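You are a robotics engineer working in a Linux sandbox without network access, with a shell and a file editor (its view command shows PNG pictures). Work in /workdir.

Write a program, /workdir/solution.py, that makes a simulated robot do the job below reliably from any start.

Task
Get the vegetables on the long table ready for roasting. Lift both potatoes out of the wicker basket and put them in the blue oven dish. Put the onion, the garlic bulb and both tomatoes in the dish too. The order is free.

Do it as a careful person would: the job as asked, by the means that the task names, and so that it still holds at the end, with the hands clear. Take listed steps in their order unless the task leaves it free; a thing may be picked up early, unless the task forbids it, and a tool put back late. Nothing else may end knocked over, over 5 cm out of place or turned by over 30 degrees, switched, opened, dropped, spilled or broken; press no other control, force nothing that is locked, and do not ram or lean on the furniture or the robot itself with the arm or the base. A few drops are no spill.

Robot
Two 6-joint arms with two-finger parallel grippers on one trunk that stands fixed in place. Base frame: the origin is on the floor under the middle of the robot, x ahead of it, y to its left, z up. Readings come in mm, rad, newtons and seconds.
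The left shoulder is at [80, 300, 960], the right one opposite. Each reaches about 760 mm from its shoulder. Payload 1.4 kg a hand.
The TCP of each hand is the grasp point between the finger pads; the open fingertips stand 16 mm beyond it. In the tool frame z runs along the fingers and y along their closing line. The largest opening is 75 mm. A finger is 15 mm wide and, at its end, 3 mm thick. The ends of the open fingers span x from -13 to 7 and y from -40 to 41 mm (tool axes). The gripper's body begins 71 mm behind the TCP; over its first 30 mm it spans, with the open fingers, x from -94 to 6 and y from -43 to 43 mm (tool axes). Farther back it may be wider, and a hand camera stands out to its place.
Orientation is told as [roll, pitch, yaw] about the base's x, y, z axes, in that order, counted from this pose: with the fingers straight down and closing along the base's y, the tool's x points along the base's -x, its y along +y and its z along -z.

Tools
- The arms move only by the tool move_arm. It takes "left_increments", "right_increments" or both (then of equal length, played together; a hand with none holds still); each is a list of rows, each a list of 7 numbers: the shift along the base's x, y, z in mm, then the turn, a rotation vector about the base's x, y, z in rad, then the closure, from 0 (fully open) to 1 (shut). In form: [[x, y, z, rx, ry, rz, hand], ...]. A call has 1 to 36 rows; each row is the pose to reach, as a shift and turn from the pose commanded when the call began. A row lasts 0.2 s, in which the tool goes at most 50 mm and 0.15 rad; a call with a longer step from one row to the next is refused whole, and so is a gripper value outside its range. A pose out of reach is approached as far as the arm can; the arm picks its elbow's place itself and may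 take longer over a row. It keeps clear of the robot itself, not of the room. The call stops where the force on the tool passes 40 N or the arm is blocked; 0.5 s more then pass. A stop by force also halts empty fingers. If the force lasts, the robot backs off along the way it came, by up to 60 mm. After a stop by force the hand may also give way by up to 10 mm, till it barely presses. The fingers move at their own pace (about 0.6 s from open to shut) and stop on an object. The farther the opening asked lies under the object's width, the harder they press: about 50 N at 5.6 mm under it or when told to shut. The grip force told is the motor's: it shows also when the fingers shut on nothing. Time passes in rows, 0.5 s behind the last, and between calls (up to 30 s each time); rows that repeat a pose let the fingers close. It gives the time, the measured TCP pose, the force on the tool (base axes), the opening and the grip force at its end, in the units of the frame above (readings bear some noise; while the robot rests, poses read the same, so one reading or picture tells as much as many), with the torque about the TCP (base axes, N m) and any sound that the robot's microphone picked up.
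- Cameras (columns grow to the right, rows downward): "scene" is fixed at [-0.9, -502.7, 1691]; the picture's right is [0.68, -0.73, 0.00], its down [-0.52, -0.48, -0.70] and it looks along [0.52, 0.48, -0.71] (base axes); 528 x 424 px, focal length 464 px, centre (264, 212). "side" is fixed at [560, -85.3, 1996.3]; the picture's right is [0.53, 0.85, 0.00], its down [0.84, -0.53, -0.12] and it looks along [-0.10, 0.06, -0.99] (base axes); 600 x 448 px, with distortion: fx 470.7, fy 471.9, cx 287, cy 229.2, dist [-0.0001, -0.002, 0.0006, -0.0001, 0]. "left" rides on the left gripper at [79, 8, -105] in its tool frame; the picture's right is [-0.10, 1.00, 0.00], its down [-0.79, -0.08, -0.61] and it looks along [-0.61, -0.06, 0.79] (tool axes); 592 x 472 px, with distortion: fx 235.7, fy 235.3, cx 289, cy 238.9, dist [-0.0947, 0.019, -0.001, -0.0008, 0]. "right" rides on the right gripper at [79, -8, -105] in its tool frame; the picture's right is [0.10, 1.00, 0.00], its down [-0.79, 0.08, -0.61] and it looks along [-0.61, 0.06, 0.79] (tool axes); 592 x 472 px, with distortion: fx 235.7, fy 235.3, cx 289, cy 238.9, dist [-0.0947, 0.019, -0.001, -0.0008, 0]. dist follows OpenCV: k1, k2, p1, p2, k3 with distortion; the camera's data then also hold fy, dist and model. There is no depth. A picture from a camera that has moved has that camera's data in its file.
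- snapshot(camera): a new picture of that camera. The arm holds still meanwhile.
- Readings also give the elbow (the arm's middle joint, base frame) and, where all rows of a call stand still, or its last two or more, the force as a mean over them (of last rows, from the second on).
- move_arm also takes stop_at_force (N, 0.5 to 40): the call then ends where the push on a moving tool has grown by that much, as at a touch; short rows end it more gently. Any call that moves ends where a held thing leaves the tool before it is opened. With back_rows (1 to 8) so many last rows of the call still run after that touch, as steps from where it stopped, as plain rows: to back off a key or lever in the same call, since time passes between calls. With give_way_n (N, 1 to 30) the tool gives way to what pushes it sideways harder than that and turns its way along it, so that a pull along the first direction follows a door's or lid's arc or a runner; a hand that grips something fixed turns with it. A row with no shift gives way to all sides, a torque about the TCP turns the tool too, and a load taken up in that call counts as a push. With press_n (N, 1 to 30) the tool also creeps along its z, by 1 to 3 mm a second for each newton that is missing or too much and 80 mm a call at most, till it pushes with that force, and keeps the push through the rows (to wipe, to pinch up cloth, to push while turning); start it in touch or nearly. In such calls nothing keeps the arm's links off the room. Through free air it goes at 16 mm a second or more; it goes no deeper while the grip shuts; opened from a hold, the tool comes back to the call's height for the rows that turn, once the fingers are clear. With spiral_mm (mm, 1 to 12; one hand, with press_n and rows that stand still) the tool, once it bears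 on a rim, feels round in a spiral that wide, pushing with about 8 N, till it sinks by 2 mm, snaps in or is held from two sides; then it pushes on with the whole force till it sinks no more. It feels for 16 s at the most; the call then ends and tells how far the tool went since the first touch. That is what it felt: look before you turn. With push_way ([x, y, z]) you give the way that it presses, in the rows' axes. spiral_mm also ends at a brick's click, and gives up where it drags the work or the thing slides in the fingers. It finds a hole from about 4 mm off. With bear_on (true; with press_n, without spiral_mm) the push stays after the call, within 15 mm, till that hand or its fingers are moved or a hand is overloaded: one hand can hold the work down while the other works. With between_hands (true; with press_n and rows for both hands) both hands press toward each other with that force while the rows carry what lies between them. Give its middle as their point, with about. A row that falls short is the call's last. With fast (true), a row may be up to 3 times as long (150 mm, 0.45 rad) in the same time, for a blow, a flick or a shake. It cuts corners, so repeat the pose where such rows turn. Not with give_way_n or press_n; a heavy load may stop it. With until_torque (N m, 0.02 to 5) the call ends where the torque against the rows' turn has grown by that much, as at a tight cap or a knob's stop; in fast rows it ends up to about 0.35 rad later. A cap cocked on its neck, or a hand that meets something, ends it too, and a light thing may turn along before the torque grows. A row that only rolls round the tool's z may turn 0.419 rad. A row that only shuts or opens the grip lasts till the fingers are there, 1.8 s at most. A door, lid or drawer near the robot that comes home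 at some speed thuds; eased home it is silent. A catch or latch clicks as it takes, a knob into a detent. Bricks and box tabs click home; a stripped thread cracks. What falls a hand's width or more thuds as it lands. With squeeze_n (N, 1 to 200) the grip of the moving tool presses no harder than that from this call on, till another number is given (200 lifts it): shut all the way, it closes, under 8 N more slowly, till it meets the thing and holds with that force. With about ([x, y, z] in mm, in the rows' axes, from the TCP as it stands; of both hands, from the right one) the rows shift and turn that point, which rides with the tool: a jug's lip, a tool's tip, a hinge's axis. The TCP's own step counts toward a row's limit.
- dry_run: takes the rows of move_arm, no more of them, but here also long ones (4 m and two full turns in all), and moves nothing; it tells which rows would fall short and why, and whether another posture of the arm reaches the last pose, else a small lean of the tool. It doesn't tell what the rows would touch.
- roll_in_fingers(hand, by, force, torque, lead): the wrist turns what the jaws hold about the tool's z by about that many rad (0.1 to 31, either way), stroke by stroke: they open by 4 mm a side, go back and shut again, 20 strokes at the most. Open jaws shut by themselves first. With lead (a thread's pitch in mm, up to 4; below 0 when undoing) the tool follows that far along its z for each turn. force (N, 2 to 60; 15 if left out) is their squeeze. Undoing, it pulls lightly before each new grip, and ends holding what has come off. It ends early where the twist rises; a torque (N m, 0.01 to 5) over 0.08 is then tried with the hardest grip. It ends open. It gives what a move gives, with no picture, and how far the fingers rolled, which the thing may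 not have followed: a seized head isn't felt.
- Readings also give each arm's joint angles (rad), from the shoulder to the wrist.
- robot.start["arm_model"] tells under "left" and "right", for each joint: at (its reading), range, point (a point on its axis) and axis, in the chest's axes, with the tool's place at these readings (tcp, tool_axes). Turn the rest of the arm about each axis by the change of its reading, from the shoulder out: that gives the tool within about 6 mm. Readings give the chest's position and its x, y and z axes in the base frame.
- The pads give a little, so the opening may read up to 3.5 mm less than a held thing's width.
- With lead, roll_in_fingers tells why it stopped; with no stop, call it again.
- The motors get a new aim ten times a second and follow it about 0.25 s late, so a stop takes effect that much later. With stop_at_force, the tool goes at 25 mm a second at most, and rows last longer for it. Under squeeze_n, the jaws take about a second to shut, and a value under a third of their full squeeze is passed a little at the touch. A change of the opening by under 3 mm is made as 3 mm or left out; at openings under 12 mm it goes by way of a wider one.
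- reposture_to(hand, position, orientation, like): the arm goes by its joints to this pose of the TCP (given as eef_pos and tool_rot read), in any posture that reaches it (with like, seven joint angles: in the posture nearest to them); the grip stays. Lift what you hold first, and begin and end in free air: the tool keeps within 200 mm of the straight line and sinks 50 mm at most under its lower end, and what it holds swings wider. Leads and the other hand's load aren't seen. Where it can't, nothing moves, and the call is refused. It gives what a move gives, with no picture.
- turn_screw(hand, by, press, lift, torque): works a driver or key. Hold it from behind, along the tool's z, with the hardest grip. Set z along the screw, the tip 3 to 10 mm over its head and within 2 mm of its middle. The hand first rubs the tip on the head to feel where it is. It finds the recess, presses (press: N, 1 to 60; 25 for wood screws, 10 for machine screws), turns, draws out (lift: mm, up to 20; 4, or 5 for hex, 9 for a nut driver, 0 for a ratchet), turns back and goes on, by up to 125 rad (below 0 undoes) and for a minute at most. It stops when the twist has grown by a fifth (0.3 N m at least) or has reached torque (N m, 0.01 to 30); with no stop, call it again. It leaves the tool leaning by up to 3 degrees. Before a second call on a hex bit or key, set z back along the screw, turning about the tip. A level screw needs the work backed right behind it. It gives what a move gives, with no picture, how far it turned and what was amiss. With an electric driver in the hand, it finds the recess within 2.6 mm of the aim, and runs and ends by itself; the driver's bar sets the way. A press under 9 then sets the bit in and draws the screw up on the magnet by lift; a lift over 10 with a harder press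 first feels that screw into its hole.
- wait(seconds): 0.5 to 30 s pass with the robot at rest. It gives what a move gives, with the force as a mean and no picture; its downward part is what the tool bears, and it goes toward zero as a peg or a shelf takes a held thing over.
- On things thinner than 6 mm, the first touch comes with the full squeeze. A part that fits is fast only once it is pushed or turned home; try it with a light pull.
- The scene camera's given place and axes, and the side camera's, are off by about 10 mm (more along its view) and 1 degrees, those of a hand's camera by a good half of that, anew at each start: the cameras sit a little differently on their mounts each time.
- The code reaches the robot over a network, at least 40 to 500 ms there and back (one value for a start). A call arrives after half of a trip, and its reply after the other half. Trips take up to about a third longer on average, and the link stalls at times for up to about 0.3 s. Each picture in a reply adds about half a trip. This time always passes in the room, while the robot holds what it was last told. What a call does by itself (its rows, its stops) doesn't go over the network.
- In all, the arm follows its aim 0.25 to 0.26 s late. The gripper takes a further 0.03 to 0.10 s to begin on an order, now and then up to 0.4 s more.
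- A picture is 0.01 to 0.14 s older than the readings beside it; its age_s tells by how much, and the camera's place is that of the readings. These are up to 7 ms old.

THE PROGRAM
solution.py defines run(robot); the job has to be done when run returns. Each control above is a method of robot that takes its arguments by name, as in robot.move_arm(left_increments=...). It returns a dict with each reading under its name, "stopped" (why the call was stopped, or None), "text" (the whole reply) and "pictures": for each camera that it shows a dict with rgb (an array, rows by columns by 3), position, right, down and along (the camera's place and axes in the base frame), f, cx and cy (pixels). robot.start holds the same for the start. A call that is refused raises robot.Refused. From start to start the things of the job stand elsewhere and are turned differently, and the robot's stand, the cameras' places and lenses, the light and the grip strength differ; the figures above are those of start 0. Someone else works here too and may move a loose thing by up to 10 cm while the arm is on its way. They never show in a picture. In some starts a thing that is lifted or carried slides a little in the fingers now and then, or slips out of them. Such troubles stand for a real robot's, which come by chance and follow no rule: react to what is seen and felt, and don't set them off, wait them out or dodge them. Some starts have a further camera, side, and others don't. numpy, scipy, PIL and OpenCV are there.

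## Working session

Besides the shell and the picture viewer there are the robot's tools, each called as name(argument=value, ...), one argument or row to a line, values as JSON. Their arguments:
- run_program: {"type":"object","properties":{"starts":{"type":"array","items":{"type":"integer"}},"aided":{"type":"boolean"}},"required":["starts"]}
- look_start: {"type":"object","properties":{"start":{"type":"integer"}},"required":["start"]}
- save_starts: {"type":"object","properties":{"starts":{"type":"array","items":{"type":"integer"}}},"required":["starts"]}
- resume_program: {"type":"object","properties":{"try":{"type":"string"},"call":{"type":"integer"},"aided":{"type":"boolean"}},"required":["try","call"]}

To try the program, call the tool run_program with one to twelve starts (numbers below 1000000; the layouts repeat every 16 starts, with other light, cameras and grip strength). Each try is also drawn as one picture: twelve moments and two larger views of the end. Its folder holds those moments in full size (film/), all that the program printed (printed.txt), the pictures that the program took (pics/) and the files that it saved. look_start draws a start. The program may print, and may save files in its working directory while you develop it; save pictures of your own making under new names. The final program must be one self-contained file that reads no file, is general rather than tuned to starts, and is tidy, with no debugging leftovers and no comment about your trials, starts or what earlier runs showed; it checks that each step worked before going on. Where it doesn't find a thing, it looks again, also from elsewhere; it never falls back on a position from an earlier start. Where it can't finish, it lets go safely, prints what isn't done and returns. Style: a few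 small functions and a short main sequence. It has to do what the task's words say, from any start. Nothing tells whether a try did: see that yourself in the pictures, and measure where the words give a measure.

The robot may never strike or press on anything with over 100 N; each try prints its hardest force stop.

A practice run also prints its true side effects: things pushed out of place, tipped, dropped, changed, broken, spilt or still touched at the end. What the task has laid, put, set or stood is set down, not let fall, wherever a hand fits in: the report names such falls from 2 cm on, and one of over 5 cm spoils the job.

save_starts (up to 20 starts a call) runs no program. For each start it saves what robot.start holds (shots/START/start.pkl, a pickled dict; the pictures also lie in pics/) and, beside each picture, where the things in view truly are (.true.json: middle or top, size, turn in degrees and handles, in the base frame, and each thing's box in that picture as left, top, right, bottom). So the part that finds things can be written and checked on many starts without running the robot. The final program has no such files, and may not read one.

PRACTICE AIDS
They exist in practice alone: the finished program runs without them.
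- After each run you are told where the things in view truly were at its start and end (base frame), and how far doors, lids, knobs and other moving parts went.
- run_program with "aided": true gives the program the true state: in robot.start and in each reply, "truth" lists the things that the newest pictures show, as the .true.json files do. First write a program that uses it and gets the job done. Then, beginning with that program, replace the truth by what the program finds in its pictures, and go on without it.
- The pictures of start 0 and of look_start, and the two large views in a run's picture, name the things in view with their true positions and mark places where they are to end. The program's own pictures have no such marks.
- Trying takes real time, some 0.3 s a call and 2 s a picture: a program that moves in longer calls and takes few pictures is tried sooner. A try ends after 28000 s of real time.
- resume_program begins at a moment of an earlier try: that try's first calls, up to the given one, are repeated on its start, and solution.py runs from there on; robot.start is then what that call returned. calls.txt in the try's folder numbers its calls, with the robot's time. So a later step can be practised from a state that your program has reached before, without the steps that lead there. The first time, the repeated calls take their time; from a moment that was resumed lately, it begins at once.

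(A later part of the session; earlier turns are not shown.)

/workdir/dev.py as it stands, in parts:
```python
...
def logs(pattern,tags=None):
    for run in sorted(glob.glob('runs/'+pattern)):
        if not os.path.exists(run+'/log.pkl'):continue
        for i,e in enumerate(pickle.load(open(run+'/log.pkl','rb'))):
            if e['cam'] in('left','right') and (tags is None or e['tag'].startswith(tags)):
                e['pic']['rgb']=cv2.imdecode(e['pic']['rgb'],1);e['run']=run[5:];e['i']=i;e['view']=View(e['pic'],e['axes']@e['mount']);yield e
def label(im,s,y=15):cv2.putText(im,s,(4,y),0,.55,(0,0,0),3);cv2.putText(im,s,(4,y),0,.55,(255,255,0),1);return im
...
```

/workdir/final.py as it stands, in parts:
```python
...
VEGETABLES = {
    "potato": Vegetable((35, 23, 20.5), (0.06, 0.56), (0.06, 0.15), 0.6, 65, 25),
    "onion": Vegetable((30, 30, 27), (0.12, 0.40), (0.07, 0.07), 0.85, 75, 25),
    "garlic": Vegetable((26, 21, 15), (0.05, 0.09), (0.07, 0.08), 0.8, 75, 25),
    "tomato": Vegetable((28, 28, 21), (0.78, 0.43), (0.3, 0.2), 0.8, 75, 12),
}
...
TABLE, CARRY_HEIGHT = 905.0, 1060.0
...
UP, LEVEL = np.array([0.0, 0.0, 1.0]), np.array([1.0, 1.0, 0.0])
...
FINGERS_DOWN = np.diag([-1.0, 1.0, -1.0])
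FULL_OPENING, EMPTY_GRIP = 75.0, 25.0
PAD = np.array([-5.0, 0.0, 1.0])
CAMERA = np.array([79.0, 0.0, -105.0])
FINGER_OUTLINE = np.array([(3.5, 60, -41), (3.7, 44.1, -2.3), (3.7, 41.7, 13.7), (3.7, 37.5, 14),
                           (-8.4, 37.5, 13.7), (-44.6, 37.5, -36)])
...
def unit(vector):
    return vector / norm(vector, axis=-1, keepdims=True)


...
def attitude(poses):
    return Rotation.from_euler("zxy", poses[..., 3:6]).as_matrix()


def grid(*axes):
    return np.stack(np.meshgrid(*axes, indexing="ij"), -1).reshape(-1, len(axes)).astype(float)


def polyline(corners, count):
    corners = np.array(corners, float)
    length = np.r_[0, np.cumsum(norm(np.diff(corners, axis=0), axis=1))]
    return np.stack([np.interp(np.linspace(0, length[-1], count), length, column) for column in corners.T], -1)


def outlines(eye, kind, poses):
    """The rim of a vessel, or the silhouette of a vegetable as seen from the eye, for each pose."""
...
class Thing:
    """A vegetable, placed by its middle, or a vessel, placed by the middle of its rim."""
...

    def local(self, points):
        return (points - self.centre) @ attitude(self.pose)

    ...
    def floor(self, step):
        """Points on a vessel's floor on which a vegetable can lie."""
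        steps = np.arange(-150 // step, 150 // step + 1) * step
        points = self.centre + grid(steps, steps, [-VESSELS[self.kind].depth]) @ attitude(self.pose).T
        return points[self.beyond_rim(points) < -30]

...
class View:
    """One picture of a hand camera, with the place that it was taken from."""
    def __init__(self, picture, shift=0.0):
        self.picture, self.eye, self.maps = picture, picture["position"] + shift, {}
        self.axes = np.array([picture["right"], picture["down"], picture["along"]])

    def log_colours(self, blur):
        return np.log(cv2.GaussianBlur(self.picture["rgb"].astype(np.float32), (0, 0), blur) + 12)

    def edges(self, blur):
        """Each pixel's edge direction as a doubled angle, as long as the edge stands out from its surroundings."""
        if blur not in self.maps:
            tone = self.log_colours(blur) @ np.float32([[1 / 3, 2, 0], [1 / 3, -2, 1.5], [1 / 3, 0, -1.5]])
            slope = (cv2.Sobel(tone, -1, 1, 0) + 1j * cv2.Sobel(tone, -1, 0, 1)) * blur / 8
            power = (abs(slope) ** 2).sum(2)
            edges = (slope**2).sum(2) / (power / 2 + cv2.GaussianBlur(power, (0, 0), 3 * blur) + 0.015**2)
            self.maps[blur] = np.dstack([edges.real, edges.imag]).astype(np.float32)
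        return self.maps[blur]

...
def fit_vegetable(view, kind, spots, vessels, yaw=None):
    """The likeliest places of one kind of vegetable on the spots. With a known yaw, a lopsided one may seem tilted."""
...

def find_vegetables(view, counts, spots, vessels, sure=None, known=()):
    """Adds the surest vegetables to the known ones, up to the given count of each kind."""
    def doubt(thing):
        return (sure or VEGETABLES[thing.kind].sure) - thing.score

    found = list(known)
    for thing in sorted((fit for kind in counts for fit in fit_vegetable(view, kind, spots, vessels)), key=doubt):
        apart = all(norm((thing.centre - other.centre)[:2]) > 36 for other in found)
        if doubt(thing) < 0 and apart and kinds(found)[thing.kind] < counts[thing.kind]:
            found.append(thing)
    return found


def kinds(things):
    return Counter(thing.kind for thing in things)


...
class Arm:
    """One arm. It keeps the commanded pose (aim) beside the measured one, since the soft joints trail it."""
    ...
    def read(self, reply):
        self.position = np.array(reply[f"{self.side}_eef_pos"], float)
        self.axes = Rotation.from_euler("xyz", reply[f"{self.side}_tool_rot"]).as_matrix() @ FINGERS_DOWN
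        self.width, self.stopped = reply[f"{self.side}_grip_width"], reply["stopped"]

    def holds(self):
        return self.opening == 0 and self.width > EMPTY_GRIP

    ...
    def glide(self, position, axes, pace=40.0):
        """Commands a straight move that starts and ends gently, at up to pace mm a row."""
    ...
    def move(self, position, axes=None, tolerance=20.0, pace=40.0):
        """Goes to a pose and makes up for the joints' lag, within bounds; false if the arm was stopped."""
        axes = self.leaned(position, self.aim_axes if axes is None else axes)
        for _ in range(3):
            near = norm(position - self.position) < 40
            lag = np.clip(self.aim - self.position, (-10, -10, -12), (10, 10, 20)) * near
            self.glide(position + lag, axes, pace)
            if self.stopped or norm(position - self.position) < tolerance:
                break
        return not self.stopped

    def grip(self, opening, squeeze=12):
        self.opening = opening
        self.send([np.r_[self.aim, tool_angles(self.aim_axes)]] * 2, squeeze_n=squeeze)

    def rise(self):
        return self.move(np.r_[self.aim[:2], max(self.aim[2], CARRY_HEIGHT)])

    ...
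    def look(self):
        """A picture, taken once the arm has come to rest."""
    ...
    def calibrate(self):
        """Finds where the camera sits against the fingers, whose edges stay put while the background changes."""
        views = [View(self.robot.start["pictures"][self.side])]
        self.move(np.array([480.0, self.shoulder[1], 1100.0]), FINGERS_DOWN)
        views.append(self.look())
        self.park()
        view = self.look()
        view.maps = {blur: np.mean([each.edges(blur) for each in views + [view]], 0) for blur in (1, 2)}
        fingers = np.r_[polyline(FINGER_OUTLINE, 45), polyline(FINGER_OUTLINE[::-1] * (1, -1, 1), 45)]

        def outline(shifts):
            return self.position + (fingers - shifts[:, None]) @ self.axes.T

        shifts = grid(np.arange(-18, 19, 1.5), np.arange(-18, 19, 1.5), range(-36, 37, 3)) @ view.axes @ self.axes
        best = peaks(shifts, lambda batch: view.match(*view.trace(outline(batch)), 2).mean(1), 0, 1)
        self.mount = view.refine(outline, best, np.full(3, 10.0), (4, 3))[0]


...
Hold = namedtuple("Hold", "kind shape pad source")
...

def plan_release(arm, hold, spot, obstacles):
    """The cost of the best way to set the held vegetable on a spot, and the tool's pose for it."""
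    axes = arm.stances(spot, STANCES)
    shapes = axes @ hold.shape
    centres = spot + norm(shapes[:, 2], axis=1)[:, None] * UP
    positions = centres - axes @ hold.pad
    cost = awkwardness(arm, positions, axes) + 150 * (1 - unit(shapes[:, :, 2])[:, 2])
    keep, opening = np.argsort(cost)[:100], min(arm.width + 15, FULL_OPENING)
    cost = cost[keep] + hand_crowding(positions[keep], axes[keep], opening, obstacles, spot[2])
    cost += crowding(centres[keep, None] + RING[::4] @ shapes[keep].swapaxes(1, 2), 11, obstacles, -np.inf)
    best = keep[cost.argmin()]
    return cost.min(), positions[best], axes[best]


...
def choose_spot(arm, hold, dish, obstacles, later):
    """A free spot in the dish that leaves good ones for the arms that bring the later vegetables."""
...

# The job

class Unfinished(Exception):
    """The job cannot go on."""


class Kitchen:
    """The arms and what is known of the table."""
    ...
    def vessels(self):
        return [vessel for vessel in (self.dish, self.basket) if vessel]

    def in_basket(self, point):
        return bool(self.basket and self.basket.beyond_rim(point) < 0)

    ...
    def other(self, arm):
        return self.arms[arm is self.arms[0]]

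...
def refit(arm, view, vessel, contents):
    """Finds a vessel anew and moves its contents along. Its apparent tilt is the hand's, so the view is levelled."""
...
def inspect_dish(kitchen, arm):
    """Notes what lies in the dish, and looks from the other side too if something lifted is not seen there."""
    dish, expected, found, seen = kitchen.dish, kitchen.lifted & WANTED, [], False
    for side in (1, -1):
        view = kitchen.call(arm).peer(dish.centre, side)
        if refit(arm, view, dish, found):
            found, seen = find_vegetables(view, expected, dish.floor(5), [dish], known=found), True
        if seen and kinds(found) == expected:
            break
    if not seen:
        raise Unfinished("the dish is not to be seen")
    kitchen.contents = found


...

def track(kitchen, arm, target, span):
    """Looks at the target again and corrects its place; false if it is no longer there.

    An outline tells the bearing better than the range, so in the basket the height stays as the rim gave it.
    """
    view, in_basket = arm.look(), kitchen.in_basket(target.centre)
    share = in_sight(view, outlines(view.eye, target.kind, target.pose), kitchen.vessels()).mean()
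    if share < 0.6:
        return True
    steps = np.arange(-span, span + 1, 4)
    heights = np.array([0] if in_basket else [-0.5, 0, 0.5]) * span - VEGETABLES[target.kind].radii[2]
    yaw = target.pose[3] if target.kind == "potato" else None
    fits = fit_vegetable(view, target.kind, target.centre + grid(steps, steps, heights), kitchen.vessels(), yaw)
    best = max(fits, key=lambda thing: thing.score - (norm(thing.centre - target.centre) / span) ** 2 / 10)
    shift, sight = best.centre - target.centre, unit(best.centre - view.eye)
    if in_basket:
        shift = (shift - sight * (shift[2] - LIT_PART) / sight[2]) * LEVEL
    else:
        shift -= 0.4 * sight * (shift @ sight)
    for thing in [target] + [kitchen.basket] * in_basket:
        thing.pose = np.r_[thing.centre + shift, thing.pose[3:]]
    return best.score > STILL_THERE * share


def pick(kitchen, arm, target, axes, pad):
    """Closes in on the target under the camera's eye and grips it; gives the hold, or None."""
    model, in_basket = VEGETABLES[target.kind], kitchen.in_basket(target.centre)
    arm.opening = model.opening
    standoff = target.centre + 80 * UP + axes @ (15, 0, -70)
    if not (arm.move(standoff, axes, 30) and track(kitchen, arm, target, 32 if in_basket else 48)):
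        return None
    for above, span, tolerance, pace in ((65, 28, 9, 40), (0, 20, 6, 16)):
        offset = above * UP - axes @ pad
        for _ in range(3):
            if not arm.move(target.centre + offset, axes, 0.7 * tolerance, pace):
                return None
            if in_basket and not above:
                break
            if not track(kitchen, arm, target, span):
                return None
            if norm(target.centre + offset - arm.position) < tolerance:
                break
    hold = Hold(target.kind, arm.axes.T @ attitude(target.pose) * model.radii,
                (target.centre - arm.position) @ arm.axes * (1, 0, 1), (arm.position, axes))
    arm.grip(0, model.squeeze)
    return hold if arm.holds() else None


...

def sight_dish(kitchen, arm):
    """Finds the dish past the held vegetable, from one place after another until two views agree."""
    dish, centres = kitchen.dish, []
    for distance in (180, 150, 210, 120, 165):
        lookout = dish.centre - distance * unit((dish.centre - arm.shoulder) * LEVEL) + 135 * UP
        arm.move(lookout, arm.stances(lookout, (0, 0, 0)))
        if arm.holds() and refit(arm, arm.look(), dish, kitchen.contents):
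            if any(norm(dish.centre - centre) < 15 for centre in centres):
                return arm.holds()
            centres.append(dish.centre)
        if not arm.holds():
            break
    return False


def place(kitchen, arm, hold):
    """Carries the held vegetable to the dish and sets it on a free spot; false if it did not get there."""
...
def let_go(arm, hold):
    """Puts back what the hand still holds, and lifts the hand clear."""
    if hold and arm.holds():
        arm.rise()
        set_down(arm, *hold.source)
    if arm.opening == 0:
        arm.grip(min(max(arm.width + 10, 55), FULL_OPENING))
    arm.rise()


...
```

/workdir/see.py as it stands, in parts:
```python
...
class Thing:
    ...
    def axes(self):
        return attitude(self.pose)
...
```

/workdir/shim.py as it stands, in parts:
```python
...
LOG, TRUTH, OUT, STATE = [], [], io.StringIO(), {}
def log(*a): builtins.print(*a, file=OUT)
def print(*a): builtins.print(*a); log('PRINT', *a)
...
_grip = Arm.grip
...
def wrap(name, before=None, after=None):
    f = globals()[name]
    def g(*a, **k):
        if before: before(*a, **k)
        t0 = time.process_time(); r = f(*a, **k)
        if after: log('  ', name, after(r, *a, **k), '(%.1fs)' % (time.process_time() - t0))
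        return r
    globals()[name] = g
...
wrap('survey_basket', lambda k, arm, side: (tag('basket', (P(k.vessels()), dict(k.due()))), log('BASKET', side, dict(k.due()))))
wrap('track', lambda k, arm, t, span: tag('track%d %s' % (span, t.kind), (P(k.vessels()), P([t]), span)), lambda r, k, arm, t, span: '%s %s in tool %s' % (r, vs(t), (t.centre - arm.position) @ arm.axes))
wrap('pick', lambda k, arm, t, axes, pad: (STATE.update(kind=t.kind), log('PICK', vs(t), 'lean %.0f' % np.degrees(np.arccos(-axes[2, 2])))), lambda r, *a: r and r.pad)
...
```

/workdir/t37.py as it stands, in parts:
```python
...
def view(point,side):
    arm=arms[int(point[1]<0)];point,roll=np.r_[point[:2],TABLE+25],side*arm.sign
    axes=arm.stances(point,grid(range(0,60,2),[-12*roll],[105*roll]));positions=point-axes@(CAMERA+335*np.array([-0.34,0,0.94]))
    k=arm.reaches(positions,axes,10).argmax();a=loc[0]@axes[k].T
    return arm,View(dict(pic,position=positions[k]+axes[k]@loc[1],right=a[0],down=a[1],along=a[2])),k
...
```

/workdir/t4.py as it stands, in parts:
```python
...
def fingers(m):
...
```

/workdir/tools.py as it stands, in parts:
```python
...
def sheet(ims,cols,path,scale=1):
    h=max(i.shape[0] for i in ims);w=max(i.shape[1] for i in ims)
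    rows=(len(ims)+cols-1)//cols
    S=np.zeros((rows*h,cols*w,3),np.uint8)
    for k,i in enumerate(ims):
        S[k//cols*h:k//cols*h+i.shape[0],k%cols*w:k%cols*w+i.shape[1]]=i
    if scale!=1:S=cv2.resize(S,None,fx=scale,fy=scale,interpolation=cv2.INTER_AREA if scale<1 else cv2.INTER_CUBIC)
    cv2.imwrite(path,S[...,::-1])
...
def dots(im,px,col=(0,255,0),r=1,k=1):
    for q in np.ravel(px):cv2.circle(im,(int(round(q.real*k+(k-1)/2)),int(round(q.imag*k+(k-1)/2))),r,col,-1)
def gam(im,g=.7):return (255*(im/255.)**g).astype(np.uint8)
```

```bash
cd /workdir; cp final.py final_v3.py; python - <<'E'
s=open('final.py').read()
def rep(a,b):
    global s
    assert s.count(a)==1,a
    s=s.replace(a,b)
rep("(0.07, 0.07), 0.85, 75, 25)","(0.07, 0.07), 0.92, 75, 25)")
rep("(0.07, 0.08), 0.8, 75, 25)","(0.07, 0.08), 0.87, 75, 25)")
rep('''def find_vegetables(view, counts, spots, vessels, sure=None, known=()):
    """Adds the surest vegetables to the known ones, up to the given count of each kind."""
    def doubt(thing):
        return (sure or VEGETABLES[thing.kind].sure) - thing.score

    found = list(known)
    for thing in sorted((fit for kind in counts for fit in fit_vegetable(view, kind, spots, vessels)), key=doubt):
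        apart = all(norm((thing.centre - other.centre)[:2]) > 36 for other in found)
        if doubt(thing) < 0 and apart and kinds(found)[thing.kind] < counts[thing.kind]:
            found.append(thing)
    return found
''','''def find_vegetables(view, counts, spots, vessels, sure=None, known=(), earlier=()):
    """Adds the surest vegetables to the known ones, up to a count of each kind; earlier sightings lend credit."""
    found, fits = list(known), [fit for kind in counts for fit in fit_vegetable(view, kind, spots, vessels)]
    for fit in fits:
        fit.score += 0.1 * any(fit.kind == other.kind and fit.near(other, 25) for other in earlier)
    for fit in sorted(fits, key=lambda each: -each.score):
        wanted = kinds(found)[fit.kind] < counts[fit.kind] and not any(fit.near(other, 36) for other in found)
        if wanted and fit.score > (sure or VEGETABLES[fit.kind].sure):
            found.append(fit)
    return found
''')
rep('''    def local(self, points):''','''    def near(self, other, distance):
        return norm((self.centre - other.centre)[:2]) < distance

    def local(self, points):''')
rep('''        if refit(arm, view, dish, found):
            found, seen = find_vegetables(view, expected, dish.floor(5), [dish], known=found), True
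''','''        if refit(arm, view, dish, found + kitchen.contents):
            found = find_vegetables(view, expected, dish.floor(5), [dish], known=found, earlier=kitchen.contents)
            seen = True
''')
# finger edges are left out while tracking
rep('''        self.axes = np.array([picture["right"], picture["down"], picture["along"]])
''','''        self.axes = np.array([picture["right"], picture["down"], picture["along"]])
        self.clear = np.ones(picture["rgb"].shape[:2], np.float32)

    def ignore(self, line):
        """Leaves out the edges along a line of points."""
        pixels = self.pixels(line)
        cv2.polylines(self.clear, [np.int32(np.c_[pixels.real, pixels.imag])], False, 0, 11)
''')
rep('''            edges = (slope**2).sum(2) / (power''','''            edges = self.clear * (slope**2).sum(2) / (power''')
rep('''    def holds(self):''','''    def fingers(self):
        """The outline of both fingers as the hand camera sees it, in the tool's axes."""
        finger = polyline(FINGER_OUTLINE, 45) - (0, (FULL_OPENING - self.width) / 2, 0)
        return np.r_[finger, finger[::-1] * (1, -1, 1)]

    def holds(self):''')
rep('''        fingers = np.r_[polyline(FINGER_OUTLINE, 45), polyline(FINGER_OUTLINE[::-1] * (1, -1, 1), 45)]
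''','')
rep("(fingers - shifts[:, None])","(self.fingers() - shifts[:, None])")
rep('''    view, in_basket = arm.look(), kitchen.in_basket(target.centre)
''','''    view, in_basket = arm.look(), kitchen.in_basket(target.centre)
    view.ignore(arm.position + arm.fingers() @ arm.axes.T)
''')
open('final.py','w').write(s)
E
cat > t50.py <<'E'
from dev import *
import sys
ims=[];D=[]
class A: pass
for e in logs(sys.argv[1],('track20',)):
    ves=[Thing(*a) for a in e['args'][0]];t=Thing(*e['args'][1][0]);span=20
    steps=np.arange(-span,span+1,4);heights=np.array([-.5,0,.5])*span-VEGETABLES[t.kind].radii[2]
    out=[]
    for mask in(0,1):
        v=View(e['pic'],e['axes']@e['mount']);a=A();a.width=e['width']
        if mask:v.ignore(e['pos']+Arm.fingers(a)@e['axes'].T)
        fits=fit_vegetable(v,t.kind,t.centre+grid(steps,steps,heights),ves,None)
        out.append(max(fits,key=lambda f:f.score-(norm(f.centre-t.centre)/span)**2/10))
    d=norm(out[0].centre-out[1].centre);D.append((d,out[0].score,out[1].score))
    if d>3 or (out[1].centre-t.centre)[2]>6 or out[1].score<.8:
        im=gam(e['pic']['rgb'],.7).copy();im[v.clear==0]//=2
        dots(im,v.pixels(outlines(v.eye,t.kind,out[1].pose[None])))
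        for p in v.pixels(outlines(v.eye,t.kind,out[0].pose[None]))[0]: cv2.circle(im,(int(p.real),int(p.imag)),1,(0,128,255),-1)
        ims.append(label(label(im[150:350,180:400].copy(),'%s #%d %.2f'%(e['run'][9:],e['i'],out[1].score)),str((out[1].centre-t.centre).round()),190))
D=np.array(D);print(len(D),np.sort(D[:,2])[:10],np.sort(D[:,0])[-10:])
sheet(ims[:40],8,'v/a.png',1)
E
OMP_NUM_THREADS=1 python t50.py '01[24]*'
```

```text
160 [0.73 0.75 0.76 0.82 0.84 0.84 0.84 0.85 0.86 0.86] [ 5.99  6.05  6.77  6.85  7.21  7.89  7.97 10.62 25.72 28.88]
```

View /workdir/v/a.png

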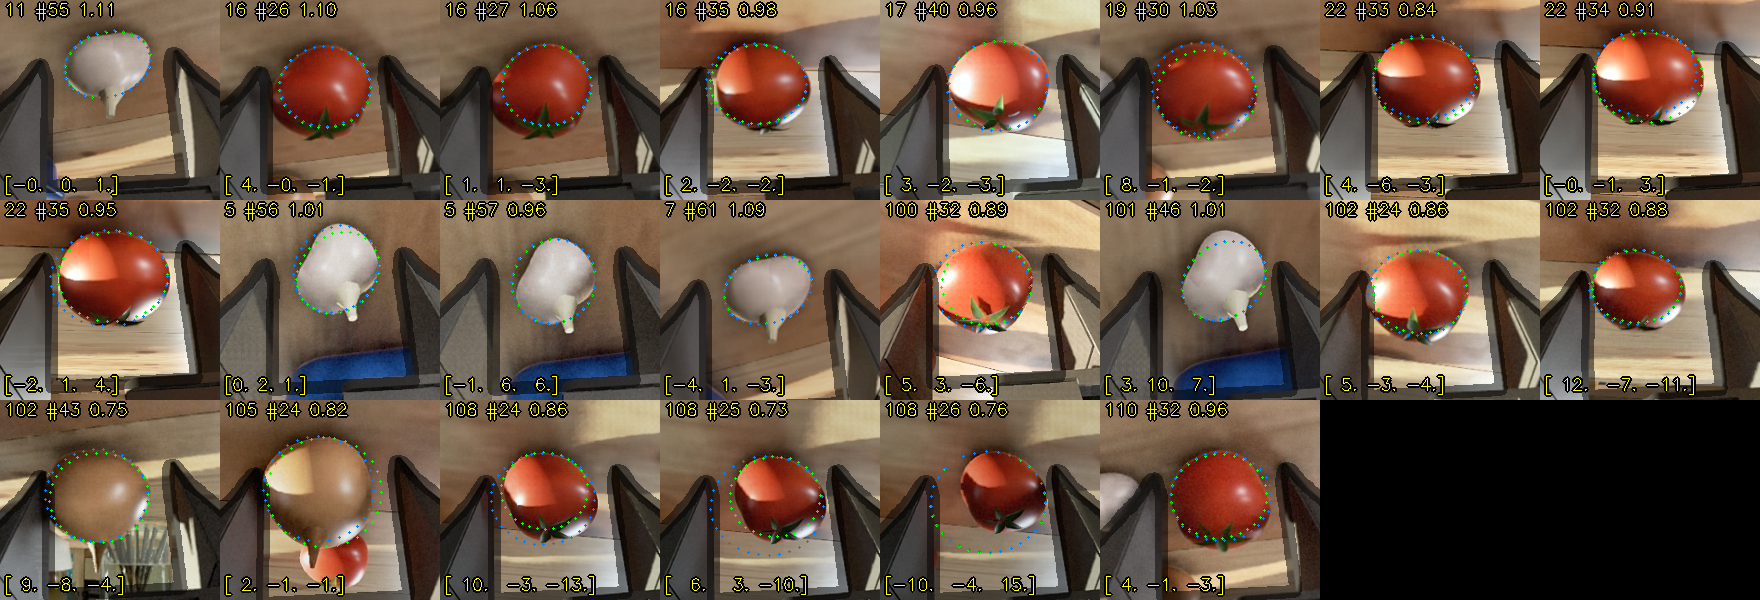

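```bash
cd /workdir; python - <<'E'
s=open('final.py').read()
def rep(a,b):
    global s
    assert s.count(a)==1,a
    s=s.replace(a,b)
rep('''def track(kitchen, arm, target, span):
    """Looks at the target again and corrects its place; false if it is no longer there.

    An outline tells the bearing better than the range, so in the basket the height stays as the rim gave it.
    """''','''def track(kitchen, arm, target, span, rise):
    """Looks for the target within a span and corrects its place; false if it is no longer there.

    An outline tells the bearing better than the range, and a grip that is too high slips. So the target
    is raised by no more than rise, and in the basket its height stays as the rim gave it.
    """''')
rep('''        shift -= 0.4 * sight * (shift @ sight)
''','''        shift -= 0.4 * sight * (shift @ sight)
        shift -= sight * max(shift[2] - rise, 0) / sight[2]
''')
a=s.index('def pick(');b=s.index('def sight_dish(')
s=s[:a]+'''def close_in(kitchen, arm, target, axes, pad):
    """Brings the open fingers around the target in stages, under the camera's eye; false if it is lost on the way."""
    in_basket = kitchen.in_basket(target.centre)
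    standoff = target.centre + 80 * UP + axes @ (15, 0, -70)
    if not (arm.move(standoff, axes, 30) and track(kitchen, arm, target, 32 if in_basket else 48, rise=30)):
        return False
    for stage in (HOVER, GRASP):
        offset = stage.above * UP - axes @ pad
        for _ in range(3):
            if not arm.move(target.centre + offset, axes, 0.7 * stage.tolerance, stage.pace):
                return False
            if in_basket and stage is GRASP:
                return True
            if not track(kitchen, arm, target, stage.span, stage.rise):
                return False
            if norm(target.centre + offset - arm.position) < stage.tolerance:
                break
    return True


def pick(kitchen, arm, target, axes, pad):
    """Grips the target and gives the hold, or None if the fingers did not close on its thick part."""
    model = VEGETABLES[target.kind]
    arm.opening = model.opening
    if not close_in(kitchen, arm, target, axes, pad):
        return None
    hold = Hold(target.kind, arm.axes.T @ attitude(target.pose) * model.radii,
                (target.centre - arm.position) @ arm.axes * (1, 0, 1), (arm.position, axes))
    arm.grip(0, model.squeeze)
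    if arm.width > FIRM_GRIP * 2 * model.radii[1]:
        return hold
    arm.grip(model.opening)
    return None


def release_opening(arm, hold):
    """Wide enough to pass the vegetable's thickest part, but no wider, since others lie beside it."""
    return min(max(arm.width + 10, 2 * VEGETABLES[hold.kind].radii[1] + 5), FULL_OPENING)


def release(arm, hold):
    arm.grip(release_opening(arm, hold))
    if arm.force > LOOSE_GRIP:
        arm.grip(min(arm.width + 10, FULL_OPENING))


def set_down(arm, hold, position, axes):
    """Lowers the held vegetable and lets go; false, still holding, if something stops it well above the place."""
    if not arm.move(np.r_[position[:2], CARRY_HEIGHT - 10], axes, 10) or not arm.holds():
        return False
    arm.glide(position - 2 * UP, axes, 18)
    if arm.position[2] > position[2] + 28:
        return False
    release(arm, hold)
    return True


'''+s[b:]
rep('''    for _ in range(3):
        if not (arm.rise() and arm.holds() and sight_dish(kitchen, arm)):
            break
        obstacles = kitchen.vessels() + kitchen.contents
        _, position, axes = plan_release(arm, hold, choose_spot(arm, hold, kitchen.dish, obstacles, later), obstacles)
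        if set_down(arm, position, axes):
            return True
    return False
''','''    blocked = []
    while len(blocked) < 3 and arm.rise() and arm.holds() and sight_dish(kitchen, arm):
        obstacles = kitchen.vessels() + kitchen.contents + blocked
        spot = choose_spot(arm, hold, kitchen.dish, obstacles, later)
        if set_down(arm, hold, *plan_release(arm, hold, spot, obstacles)[1:]):
            return True
        blocked.append(Thing(hold.kind, np.r_[spot + 25 * UP, 0, 0, 0, 1]))
    return False
''')
rep('''        set_down(arm, *hold.source)
    if arm.opening == 0:
        arm.grip(min(max(arm.width + 10, 55), FULL_OPENING))
''','''        set_down(arm, hold, *hold.source)
    if hold and arm.opening == 0:
        release(arm, hold)
''')
rep('''    keep, opening = np.argsort(cost)[:100], min(arm.width + 15, FULL_OPENING)
''','''    keep, opening = np.argsort(cost)[:100], release_opening(arm, hold) + 3
''')
a=s.index('def release_opening(');b=s.index('def release(')
f=s[a:b];s=s[:a]+s[b:]
rep('def plan_release(',f+'def plan_release(')
rep('''        self.width, self.stopped = reply[f"{self.side}_grip_width"], reply["stopped"]
''','''        self.width, self.force = reply[f"{self.side}_grip_width"], reply[f"{self.side}_grip_force"]
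        self.stopped = reply["stopped"]
''')
rep('''FULL_OPENING, EMPTY_GRIP = 75.0, 25.0
''','''FULL_OPENING, EMPTY_GRIP = 75.0, 25.0
FIRM_GRIP = 0.8  # share of a vegetable's width that a grip on its thick part spans at least
LOOSE_GRIP = 0.7  # newtons; fingers that press harder still touch something
''')
rep('''# The job

''','''# The job

Stage = namedtuple("Stage", "above span rise tolerance pace")
HOVER, GRASP = Stage(65, 28, 10, 9, 40), Stage(0, 20, 1, 6, 16)


''')
open('final.py','w').write(s)
s=open('shim.py').read()
rep("wrap('track', lambda k, arm, t, span: ","wrap('track', lambda k, arm, t, span, rise: ")
rep("lambda r, k, arm, t, span: ","lambda r, k, arm, t, span, rise: ")
open('shim.py','w').write(s)
E
awk 'length>120{print FILENAME":"NR": "$0}' final.py; grep -n "^class Unfinished" -B6 final.py
```

```text
529-# The job
530-
531-Stage = namedtuple("Stage", "above span rise tolerance pace")
532-HOVER, GRASP = Stage(65, 28, 10, 9, 40), Stage(0, 20, 1, 6, 16)
533-
534-
535:class Unfinished(Exception):
```

```bash
cd /workdir; cat > trouble.py <<'E'

# ---- emulated troubles (development only) ----
RNG = np.random.default_rng(int(time.time() * 1000) % 2**32)
BUDGET = Counter(move=3, dish=2, slip=2)
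def nudge():
    a = RNG.uniform(0, 2 * np.pi); return RNG.uniform(45, 100) * np.array([np.cos(a), np.sin(a), 0])
def chance(what, p):
    if BUDGET[what] and RNG.random() < p:
        BUDGET[what] -= 1; return True
_close_in = close_in
def close_in(kitchen, arm, target, axes, pad):
    if chance('move', 0.4):
        d = nudge(); log('TROUBLE moved', target.kind, d)
        for t in [target] + [kitchen.basket] * kitchen.in_basket(target.centre): t.pose = np.r_[t.centre + d, t.pose[3:]]
    return _close_in(kitchen, arm, target, axes, pad)
_sight = sight_dish
def sight_dish(kitchen, arm):
    dish = kitchen.dish
    if chance('slip', 0.33):
        lookout = dish.centre - 180 * unit((dish.centre - arm.shoulder) * LEVEL) + 135 * UP
        f = RNG.uniform(0, 1); log('TROUBLE slip', STATE['kind'], '%.2f' % f)
        arm.move(arm.aim + f * (lookout - arm.aim)); _grip(arm, 75); _grip(arm, 0)
    elif chance('dish', 0.3):
        d = nudge(); log('TROUBLE dish', d)
        for t in [dish] + kitchen.contents: t.pose = np.r_[t.centre + d, t.pose[3:]]
    return _sight(kitchen, arm)
E
cat final.py shim.py trouble.py > solution.py; python -c "import solution"
```

```text
(no output)
```

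run_program(
  starts=[32,33,34,35,36,37,38,39],
  aided=true,
)

```text
start 32: the program ran to its end; ended at 1143 s after 452 calls; force stops 0; side effects: garlic was dropped, not set down; garlic bulb was let fall 101 cm into its place; picture: runs/015_start32/film.png
truly, at the start (base frame, mm): potato middle [608.0, -349.0, 933.0], turned 176.0 degrees; oven dish middle [590.0, -80.0, 935.0], turned -90.0 degrees; potato middle [611.0, -412.0, 934.0], turned 177.0 degrees; onion middle [650.0, 170.0, 932.0], turned 180.0 degrees; garlic bulb middle [530.0, 170.0, 925.0], turned 180.0 degrees; tomato middle [600.0, 396.0, 928.0], turned -2.0 degrees; tomato middle [505.0, 245.0, 928.0], turned -56.0 degrees; fruit basket middle [610.0, -380.0, 948.0], turned 180.0 degrees
truly, at the end (base frame, mm): potato middle [632.0, -79.0, 933.0], turned -150.0 degrees; oven dish middle [590.0, -80.0, 935.0], turned -90.0 degrees; potato middle [602.0, -156.0, 933.0], turned -155.0 degrees; onion middle [581.0, -66.0, 938.0], turned 172.0 degrees; garlic bulb middle [221.0, 14.0, 64.0], turned -168.0 degrees; tomato middle [622.0, -5.0, 935.0], turned -29.0 degrees; tomato middle [562.0, -139.0, 934.0], turned -64.0 degrees; fruit basket middle [605.0, -381.0, 948.0], turned -178.0 degrees
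The potato was not set down in the dish; looking again.
The tomato was not set down in the dish; looking again.
The onion was not set down in the dish; looking again.
The garlic was not set down in the dish; looking again.
The tomato was not set down in the dish; looking again.
The garlic was not set down in the dish; looking again.
Not done; not seen in the dish: garlic.

start 33: the program ran to its end; ended at 631 s after 288 calls; force stops 0; side effects: none; picture: runs/015_start33/film.png
truly, at the start (base frame, mm): potato middle [508.0, -299.0, 933.0], turned 176.0 degrees; oven dish middle [490.0, -30.0, 935.0], turned -90.0 degrees; potato middle [511.0, -362.0, 934.0], turned 177.0 degrees; onion middle [550.0, 220.0, 932.0], turned 180.0 degrees; garlic bulb middle [430.0, 220.0, 925.0], turned 180.0 degrees; tomato middle [448.0, 416.0, 928.0], turned -173.0 degrees; tomato middle [485.0, 318.0, 928.0], turned 124.0 degrees; fruit basket middle [510.0, -330.0, 948.0], turned 180.0 degrees
truly, at the end (base frame, mm): potato middle [538.0, -81.0, 933.0], turned 172.0 degrees; oven dish middle [490.0, -30.0, 935.0], turned -90.0 degrees; potato middle [475.0, -112.0, 933.0], turned -158.0 degrees; onion middle [470.0, 44.0, 938.0], turned 145.0 degrees; garlic bulb middle [524.0, 36.0, 931.0], turned 131.0 degrees; tomato middle [460.0, -42.0, 934.0], turned 153.0 degrees; tomato middle [520.0, -14.0, 934.0], turned 66.0 degrees; fruit basket middle [509.0, -331.0, 948.0], turned -180.0 degrees; kiwi middle [737.0, -119.0, 1025.0], turned -43.0 degrees; apple middle [722.0, -67.0, 1007.0], turned -73.0 degrees
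The potato was not set down in the dish; looking again.
The potato was not set down in the dish; looking again.
The tomato was not set down in the dish; looking again.
All six vegetables are in the dish.

start 34: the program ran to its end; ended at 868 s after 395 calls; force stops 0; side effects: onion was dropped, not set down; onion was let fall 14 cm into its place; picture: runs/015_start34/film.png
truly, at the start (base frame, mm): potato middle [558.0, -299.0, 933.0], turned 176.0 degrees; oven dish middle [540.0, -30.0, 935.0], turned -90.0 degrees; potato middle [561.0, -362.0, 934.0], turned 177.0 degrees; onion middle [600.0, 220.0, 932.0], turned 180.0 degrees; garlic bulb middle [480.0, 220.0, 925.0], turned 180.0 degrees; tomato middle [523.0, 434.0, 928.0], turned 25.0 degrees; tomato middle [414.0, 202.0, 928.0], turned 90.0 degrees; fruit basket middle [560.0, -330.0, 948.0], turned 180.0 degrees
truly, at the end (base frame, mm): potato middle [579.0, -56.0, 933.0], turned -174.0 degrees; oven dish middle [540.0, -30.0, 935.0], turned -90.0 degrees; potato middle [573.0, 65.0, 933.0], turned -130.0 degrees; onion middle [510.0, 33.0, 935.0], turned -79.0 degrees; garlic bulb middle [599.0, 20.0, 931.0], turned 164.0 degrees; tomato middle [513.0, -96.0, 935.0], turned 4.0 degrees; tomato middle [513.0, -25.0, 936.0], turned 84.0 degrees; fruit basket middle [559.0, -334.0, 948.0], turned 180.0 degrees
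The potato was not set down in the dish; looking again.
The potato was not set down in the dish; looking again.
The tomato was not set down in the dish; looking again.
The onion was not set down in the dish; looking again.
The garlic was not set down in the dish; looking again.
Not done; not seen in the dish: onion.

start 35: the program ran to its end; ended at 948 s after 368 calls; force stops 0; side effects: garlic on the floor; potato was dropped, not set down; potato was let fall 15 cm into its place; picture: runs/015_start35/film.png
truly, at the start (base frame, mm): potato middle [508.0, -299.0, 933.0], turned 176.0 degrees; oven dish middle [490.0, -30.0, 935.0], turned -90.0 degrees; potato middle [511.0, -362.0, 934.0], turned 177.0 degrees; onion middle [550.0, 220.0, 932.0], turned 180.0 degrees; garlic bulb middle [430.0, 220.0, 925.0], turned 180.0 degrees; tomato middle [499.0, 416.0, 928.0], turned -129.0 degrees; tomato middle [430.0, 299.0, 928.0], turned 158.0 degrees; fruit basket middle [510.0, -330.0, 948.0], turned 180.0 degrees
truly, at the end (base frame, mm): potato middle [407.0, -304.0, 924.0], turned 58.0 degrees; oven dish middle [490.0, -30.0, 935.0], turned -90.0 degrees; potato middle [522.0, -50.0, 933.0], turned -134.0 degrees; onion middle [448.0, -23.0, 938.0], turned 175.0 degrees; garlic bulb middle [1374.0, 97.0, 14.0], turned 172.0 degrees; tomato middle [534.0, 37.0, 934.0], turned -167.0 degrees; tomato middle [460.0, -84.0, 934.0], turned 129.0 degrees; fruit basket middle [509.0, -331.0, 948.0], turned -178.0 degrees; kiwi middle [737.0, -119.0, 1025.0], turned -43.0 degrees; apple middle [722.0, -67.0, 1007.0], turned -73.0 degrees
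The potato was not set down in the dish; looking again.
The garlic was not set down in the dish; looking again.
Not done; not seen in the dish: potato, garlic.

start 36: the program ran to its end; ended at 679 s after 308 calls; force stops 1, the hardest at 40 N; side effects: potato was dropped, not set down; potato was let fall 16 cm into its place; picture: runs/015_start36/film.png
truly, at the start (base frame, mm): potato middle [508.0, -249.0, 933.0], turned 176.0 degrees; oven dish middle [490.0, 20.0, 935.0], turned -90.0 degrees; potato middle [511.0, -312.0, 934.0], turned 177.0 degrees; onion middle [504.0, 306.0, 932.0], turned -177.0 degrees; garlic bulb middle [430.0, 270.0, 925.0], turned 180.0 degrees; tomato middle [494.0, 471.0, 928.0], turned 48.0 degrees; tomato middle [398.0, 500.0, 928.0], turned -64.0 degrees; fruit basket middle [510.0, -280.0, 948.0], turned 180.0 degrees
truly, at the end (base frame, mm): potato middle [449.0, 96.0, 933.0], turned -157.0 degrees; oven dish middle [490.0, 20.0, 935.0], turned -90.0 degrees; potato middle [411.0, -218.0, 923.0], turned -127.0 degrees; onion middle [548.0, 46.0, 939.0], turned 171.0 degrees; garlic bulb middle [552.0, -57.0, 931.0], turned 153.0 degrees; tomato middle [520.0, 115.0, 934.0], turned -23.0 degrees; tomato middle [475.0, 14.0, 934.0], turned -134.0 degrees; fruit basket middle [504.0, -272.0, 948.0], turned 175.0 degrees; kiwi middle [737.0, -69.0, 1025.0], turned -43.0 degrees; artichoke middle [737.0, 40.0, 1087.0], turned -112.0 degrees
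The potato was not set down in the dish; looking again.
The potato was not set down in the dish; looking again.
All six vegetables are in the dish.

start 37: the program ran to its end; ended at 1050 s after 493 calls; force stops 0; side effects: tomato on the floor; picture: runs/015_start37/film.png
truly, at the start (base frame, mm): potato middle [608.0, -249.0, 933.0], turned 176.0 degrees; oven dish middle [590.0, 20.0, 935.0], turned -90.0 degrees; potato middle [611.0, -312.0, 934.0], turned 177.0 degrees; onion middle [650.0, 270.0, 932.0], turned 180.0 degrees; garlic bulb middle [530.0, 270.0, 925.0], turned 180.0 degrees; tomato middle [564.0, 384.0, 928.0], turned 123.0 degrees; tomato middle [519.0, 478.0, 928.0], turned 99.0 degrees; fruit basket middle [610.0, -280.0, 948.0], turned 180.0 degrees
truly, at the end (base frame, mm): potato middle [619.0, 45.0, 933.0], turned -113.0 degrees; oven dish middle [590.0, 20.0, 935.0], turned -90.0 degrees; potato middle [576.0, -40.0, 933.0], turned -160.0 degrees; onion middle [532.0, 4.0, 938.0], turned -169.0 degrees; garlic bulb middle [573.0, -82.0, 931.0], turned -151.0 degrees; tomato middle [595.0, 108.0, 933.0], turned -44.0 degrees; tomato middle [-492.0, 220.0, 22.0], turned -104.0 degrees; fruit basket middle [611.0, -284.0, 948.0], turned 180.0 degrees
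The tomato was not set down in the dish; looking again.
The tomato was not set down in the dish; looking again.
The tomato was not set down in the dish; looking again.
Not done; not seen in the dish: tomato.

start 38: the program ran to its end; ended at 926 s after 390 calls; force stops 0; side effects: potato was dropped, not set down; tomato was dropped, not set down; potato was let fall 13 cm into its place; tomato was let fall 15 cm into its place; picture: runs/015_start38/film.png
truly, at the start (base frame, mm): potato middle [608.0, -349.0, 933.0], turned 176.0 degrees; oven dish middle [590.0, -80.0, 935.0], turned -90.0 degrees; potato middle [611.0, -412.0, 934.0], turned 177.0 degrees; onion middle [650.0, 170.0, 932.0], turned 180.0 degrees; garlic bulb middle [530.0, 170.0, 925.0], turned 180.0 degrees; tomato middle [606.0, 347.0, 928.0], turned 88.0 degrees; tomato middle [497.0, 398.0, 928.0], turned -95.0 degrees; fruit basket middle [610.0, -380.0, 948.0], turned 180.0 degrees
truly, at the end (base frame, mm): potato middle [560.0, -261.0, 926.0], turned 143.0 degrees; oven dish middle [590.0, -80.0, 935.0], turned -90.0 degrees; potato middle [625.0, -82.0, 933.0], turned -144.0 degrees; onion middle [575.0, -81.0, 938.0], turned -163.0 degrees; garlic bulb middle [607.0, -5.0, 931.0], turned -174.0 degrees; tomato middle [573.0, 90.0, 925.0], turned 123.0 degrees; tomato middle [534.0, -146.0, 933.0], turned -130.0 degrees; fruit basket middle [616.0, -381.0, 948.0], turned 178.0 degrees
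The potato was not set down in the dish; looking again.
The tomato was not set down in the dish; looking again.
The garlic was not set down in the dish; looking again.
Not done; not seen in the dish: potato, tomato.

start 39: the program ran to its end; ended at 1011 s after 453 calls; force stops 1, the hardest at 40 N; side effects: none; picture: runs/015_start39/film.png
truly, at the start (base frame, mm): potato middle [558.0, -349.0, 933.0], turned 176.0 degrees; oven dish middle [540.0, -80.0, 935.0], turned -90.0 degrees; potato middle [561.0, -412.0, 934.0], turned 177.0 degrees; onion middle [600.0, 170.0, 932.0], turned 180.0 degrees; garlic bulb middle [480.0, 170.0, 925.0], turned 180.0 degrees; tomato middle [600.0, 280.0, 928.0], turned -180.0 degrees; tomato middle [493.0, 331.0, 928.0], turned -63.0 degrees; fruit basket middle [560.0, -380.0, 948.0], turned 180.0 degrees
truly, at the end (base frame, mm): potato middle [578.0, -78.0, 933.0], turned -173.0 degrees; oven dish middle [536.0, -77.0, 935.0], turned -89.0 degrees; potato middle [566.0, -158.0, 933.0], turned -155.0 degrees; onion middle [558.0, 3.0, 939.0], turned 117.0 degrees; garlic bulb middle [524.0, -65.0, 931.0], turned 175.0 degrees; tomato middle [521.0, -136.0, 934.0], turned 173.0 degrees; tomato middle [494.0, -21.0, 934.0], turned -128.0 degrees; fruit basket middle [564.0, -385.0, 948.0], turned 174.0 degrees; kiwi middle [787.0, -169.0, 1025.0], turned -43.0 degrees
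The tomato was not set down in the dish; looking again.
The tomato was not set down in the dish; looking again.
The tomato was not set down in the dish; looking again.
The tomato was not set down in the dish; looking again.
All six vegetables are in the dish.
```

```bash
cd /workdir; grep -H 'TROUBLE\|!!\|PRINT' runs/015*/log.txt | sed 's/runs.015_start//; s/.log.txt//' | cut -c1-220; cat > t51.py <<'E'
import re,glob,sys
n=0
for f in sorted(glob.glob('runs/%s/log.txt'%sys.argv[1])):
    ws=None
    for l in open(f):
        if l.startswith('PICK'):kind=l.split()[1]
        if l.startswith('     grip 0'):ws=[float(l.split()[2])]
        elif l.startswith('     grip') and ws:
            n+=1
            if max(ws)-min(ws)>1.2:print(f[5:-8],kind,ws)
            ws=None
        elif ws and 'glide' in l:ws.append(float(re.search(r' w (\S+)',l)[1]))
print(n)
E
python t51.py '01[0-4]*'
```

```text
32:TROUBLE moved potato [-21.7 -43.9   0. ]
32:PRINT The potato was not set down in the dish; looking again.
32:TROUBLE moved tomato [ 13.1 -48.5   0. ]
32:TROUBLE slip tomato 0.14
32:PRINT The tomato was not set down in the dish; looking again.
32:TROUBLE moved onion [ 72.2 -55.4   0. ]
32:PRINT The onion was not set down in the dish; looking again.
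32:TROUBLE slip garlic 0.60
32:PRINT The garlic was not set down in the dish; looking again.
32:PRINT The tomato was not set down in the dish; looking again.
32:PRINT The garlic was not set down in the dish; looking again.
32:PRINT Not done; not seen in the dish: garlic.
33:TROUBLE dish [ 33.9 -58.2   0. ]
33:TROUBLE moved potato [49.5 31.4  0. ]
33:PRINT The potato was not set down in the dish; looking again.
33:TROUBLE moved potato [59.2 43.6  0. ]
33:PRINT The potato was not set down in the dish; looking again.
33:TROUBLE moved tomato [76.9 62.6  0. ]
33:PRINT The tomato was not set down in the dish; looking again.
33:TROUBLE dish [-35.5  72.8   0. ]
33:PRINT All six vegetables are in the dish.
34:TROUBLE moved potato [-39.3 -72.7   0. ]
34:PRINT The potato was not set down in the dish; looking again.
34:TROUBLE moved potato [ 73.1 -68.2   0. ]
34:PRINT The potato was not set down in the dish; looking again.
34:TROUBLE moved tomato [-73.1  55.1   0. ]
34:PRINT The tomato was not set down in the dish; looking again.
34:TROUBLE slip onion 0.78
34:PRINT The onion was not set down in the dish; looking again.
34:TROUBLE slip garlic 0.06
34:PRINT The garlic was not set down in the dish; looking again.
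34:PRINT Not done; not seen in the dish: onion.
35:TROUBLE slip potato 0.58
35:PRINT The potato was not set down in the dish; looking again.
35:TROUBLE moved tomato [47.4  0.4  0. ]
35:TROUBLE dish [-55.8  32.8   0. ]
35:TROUBLE dish [-92.1  -1.    0. ]
35:     glide left [ 371.    65.9 1094.5] err [0.1 0.7 0.3] rot [-0.3 -0.6 -0. ] F [3.5, -2.7, 3.0] w 10.6 t 520.4 !! stopped in row 5 (left hand): the held thing left the tool; the commanded pose is now the measured one
35:PRINT The garlic was not set down in the dish; looking again.
35:PRINT Not done; not seen in the dish: potato, garlic.
36:TROUBLE moved potato [-14.2 -85.3   0. ]
36:TROUBLE slip potato 0.83
36:PRINT The potato was not set down in the dish; looking again.
36:TROUBLE moved potato [31.5 82.8  0. ]
36:     grip 65 50.7 0.3 !! stopped in row 1 (right hand): the force on the tool passed its limit at 40 N (the readings are from after the stop); the commanded pose is now the measured one
36:PRINT The potato was not set down in the dish; looking again.
36:TROUBLE moved onion [-22.3 -41.6   0. ]
36:TROUBLE dish [-41.4 -36.3   0. ]
36:TROUBLE dish [-43.9 -16.4   0. ]
36:PRINT All six vegetables are in the dish.
37:TROUBLE dish [-36.8 -72.4   0. ]
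37:TROUBLE moved tomato [-10.6  57.9   0. ]
37:TROUBLE slip tomato 0.88
37:PRINT The tomato was not set down in the dish; looking again.
37:TROUBLE slip tomato 0.75
37:PRINT The tomato was not set down in the dish; looking again.
37:PRINT The tomato was not set down in the dish; looking again.
37:TROUBLE moved tomato [-61.8   1.2   0. ]
37:TROUBLE dish [-47.4 -53.5   0. ]
37:PRINT Not done; not seen in the dish: tomato.
38:TROUBLE dish [ 45.4 -58.8   0. ]
38:TROUBLE slip potato 0.40
38:PRINT The potato was not set down in the dish; looking again.
38:TROUBLE slip tomato 0.74
38:PRINT The tomato was not set down in the dish; looking again.
38:TROUBLE moved onion [-39.2  24.8   0. ]
38:TROUBLE moved garlic [80.8 23.6  0. ]
38:PRINT The garlic was not set down in the dish; looking again.
38:TROUBLE moved garlic [ 19.7 -44.5   0. ]
38:TROUBLE dish [ 42.6 -18.7   0. ]
38:PRINT Not done; not seen in the dish: potato, tomato.
39:TROUBLE slip tomato 0.69
39:PRINT The tomato was not set down in the dish; looking again.
39:TROUBLE moved onion [-62.  -50.1   0. ]
39:TROUBLE dish [50.4 25.   0. ]
39:     glide left [547.3 125.4 922.3] err [ 3.8  1.5 35.7] rot [-0.7 -1.8 -0.1] F [8.2, -2.1, 4.2] w 74.5 t 641.2 !! stopped in row 6 (left hand): the force on the tool passed its limit at 40 N (the readings are from af
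39:PRINT The tomato was not set down in the dish; looking again.
39:TROUBLE moved tomato [ -1.4 -89.3   0. ]
39:TROUBLE dish [ 71.8 -38.2   0. ]
39:PRINT The tomato was not set down in the dish; looking again.
39:TROUBLE slip tomato 0.39
39:PRINT The tomato was not set down in the dish; looking again.
39:PRINT All six vegetables are in the dish.
010_start12 potato [45.4, 40.8, 40.8, 40.8, 40.8]
010_start12 potato [45.1, 40.2, 40.2, 40.2, 40.2]
010_start7 onion [58.9, 58.9, 57.0, 57.0, 56.6, 56.6, 56.6, 56.6, 56.6, 56.6, 56.4, 56.4, 56.4, 56.4]
012_start15 potato [42.8, 42.8, 40.6, 40.6, 40.6, 40.5]
012_start15 potato [44.9, 44.9, 44.9, 44.8, 10.2, 0.0]
012_start15 onion [60.0, 59.9, 59.9, 59.9, 59.9, 57.9]
012_start16 potato [46.8, 46.8, 46.0, 46.0, 45.1, 45.1]
012_start16 potato [44.5, 44.5, 43.3, 43.3, 43.2, 43.2]
012_start17 potato [44.7, 4.4]
012_start17 potato [35.2, 17.2]
012_start20 potato [39.1, 38.3, 38.3, 38.3, 37.7, 37.4]
012_start22 tomato [47.9, 46.4, 46.4, 46.4, 46.4, 46.4]
012_start5 potato [41.0, 39.9, 39.3, 39.3, 39.3, 39.1]
012_start5 potato [29.1, 0.0]
012_start7 tomato [49.0, 48.8, 47.6, 47.6, 47.6, 47.1]
013_start24 potato [43.4, 43.4, 41.9, 41.9, 41.9, 41.9]
013_start29 potato [42.8, 42.5, 42.5, 42.5, 41.8, 40.8]
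013_start30 potato [46.7, 45.2, 38.9, 38.9, 38.9, 38.9]
013_start30 potato [43.5, 42.3, 41.2, 41.2, 41.2, 41.2]
014_start100 potato [47.7, 46.4, 46.4, 46.4, 46.3, 46.3]
014_start102 tomato [48.3, 46.9, 46.9, 46.9, 46.9, 46.9]
014_start103 potato [43.7, 42.4, 42.4, 42.4, 42.4, 42.4, 42.4]
184
```

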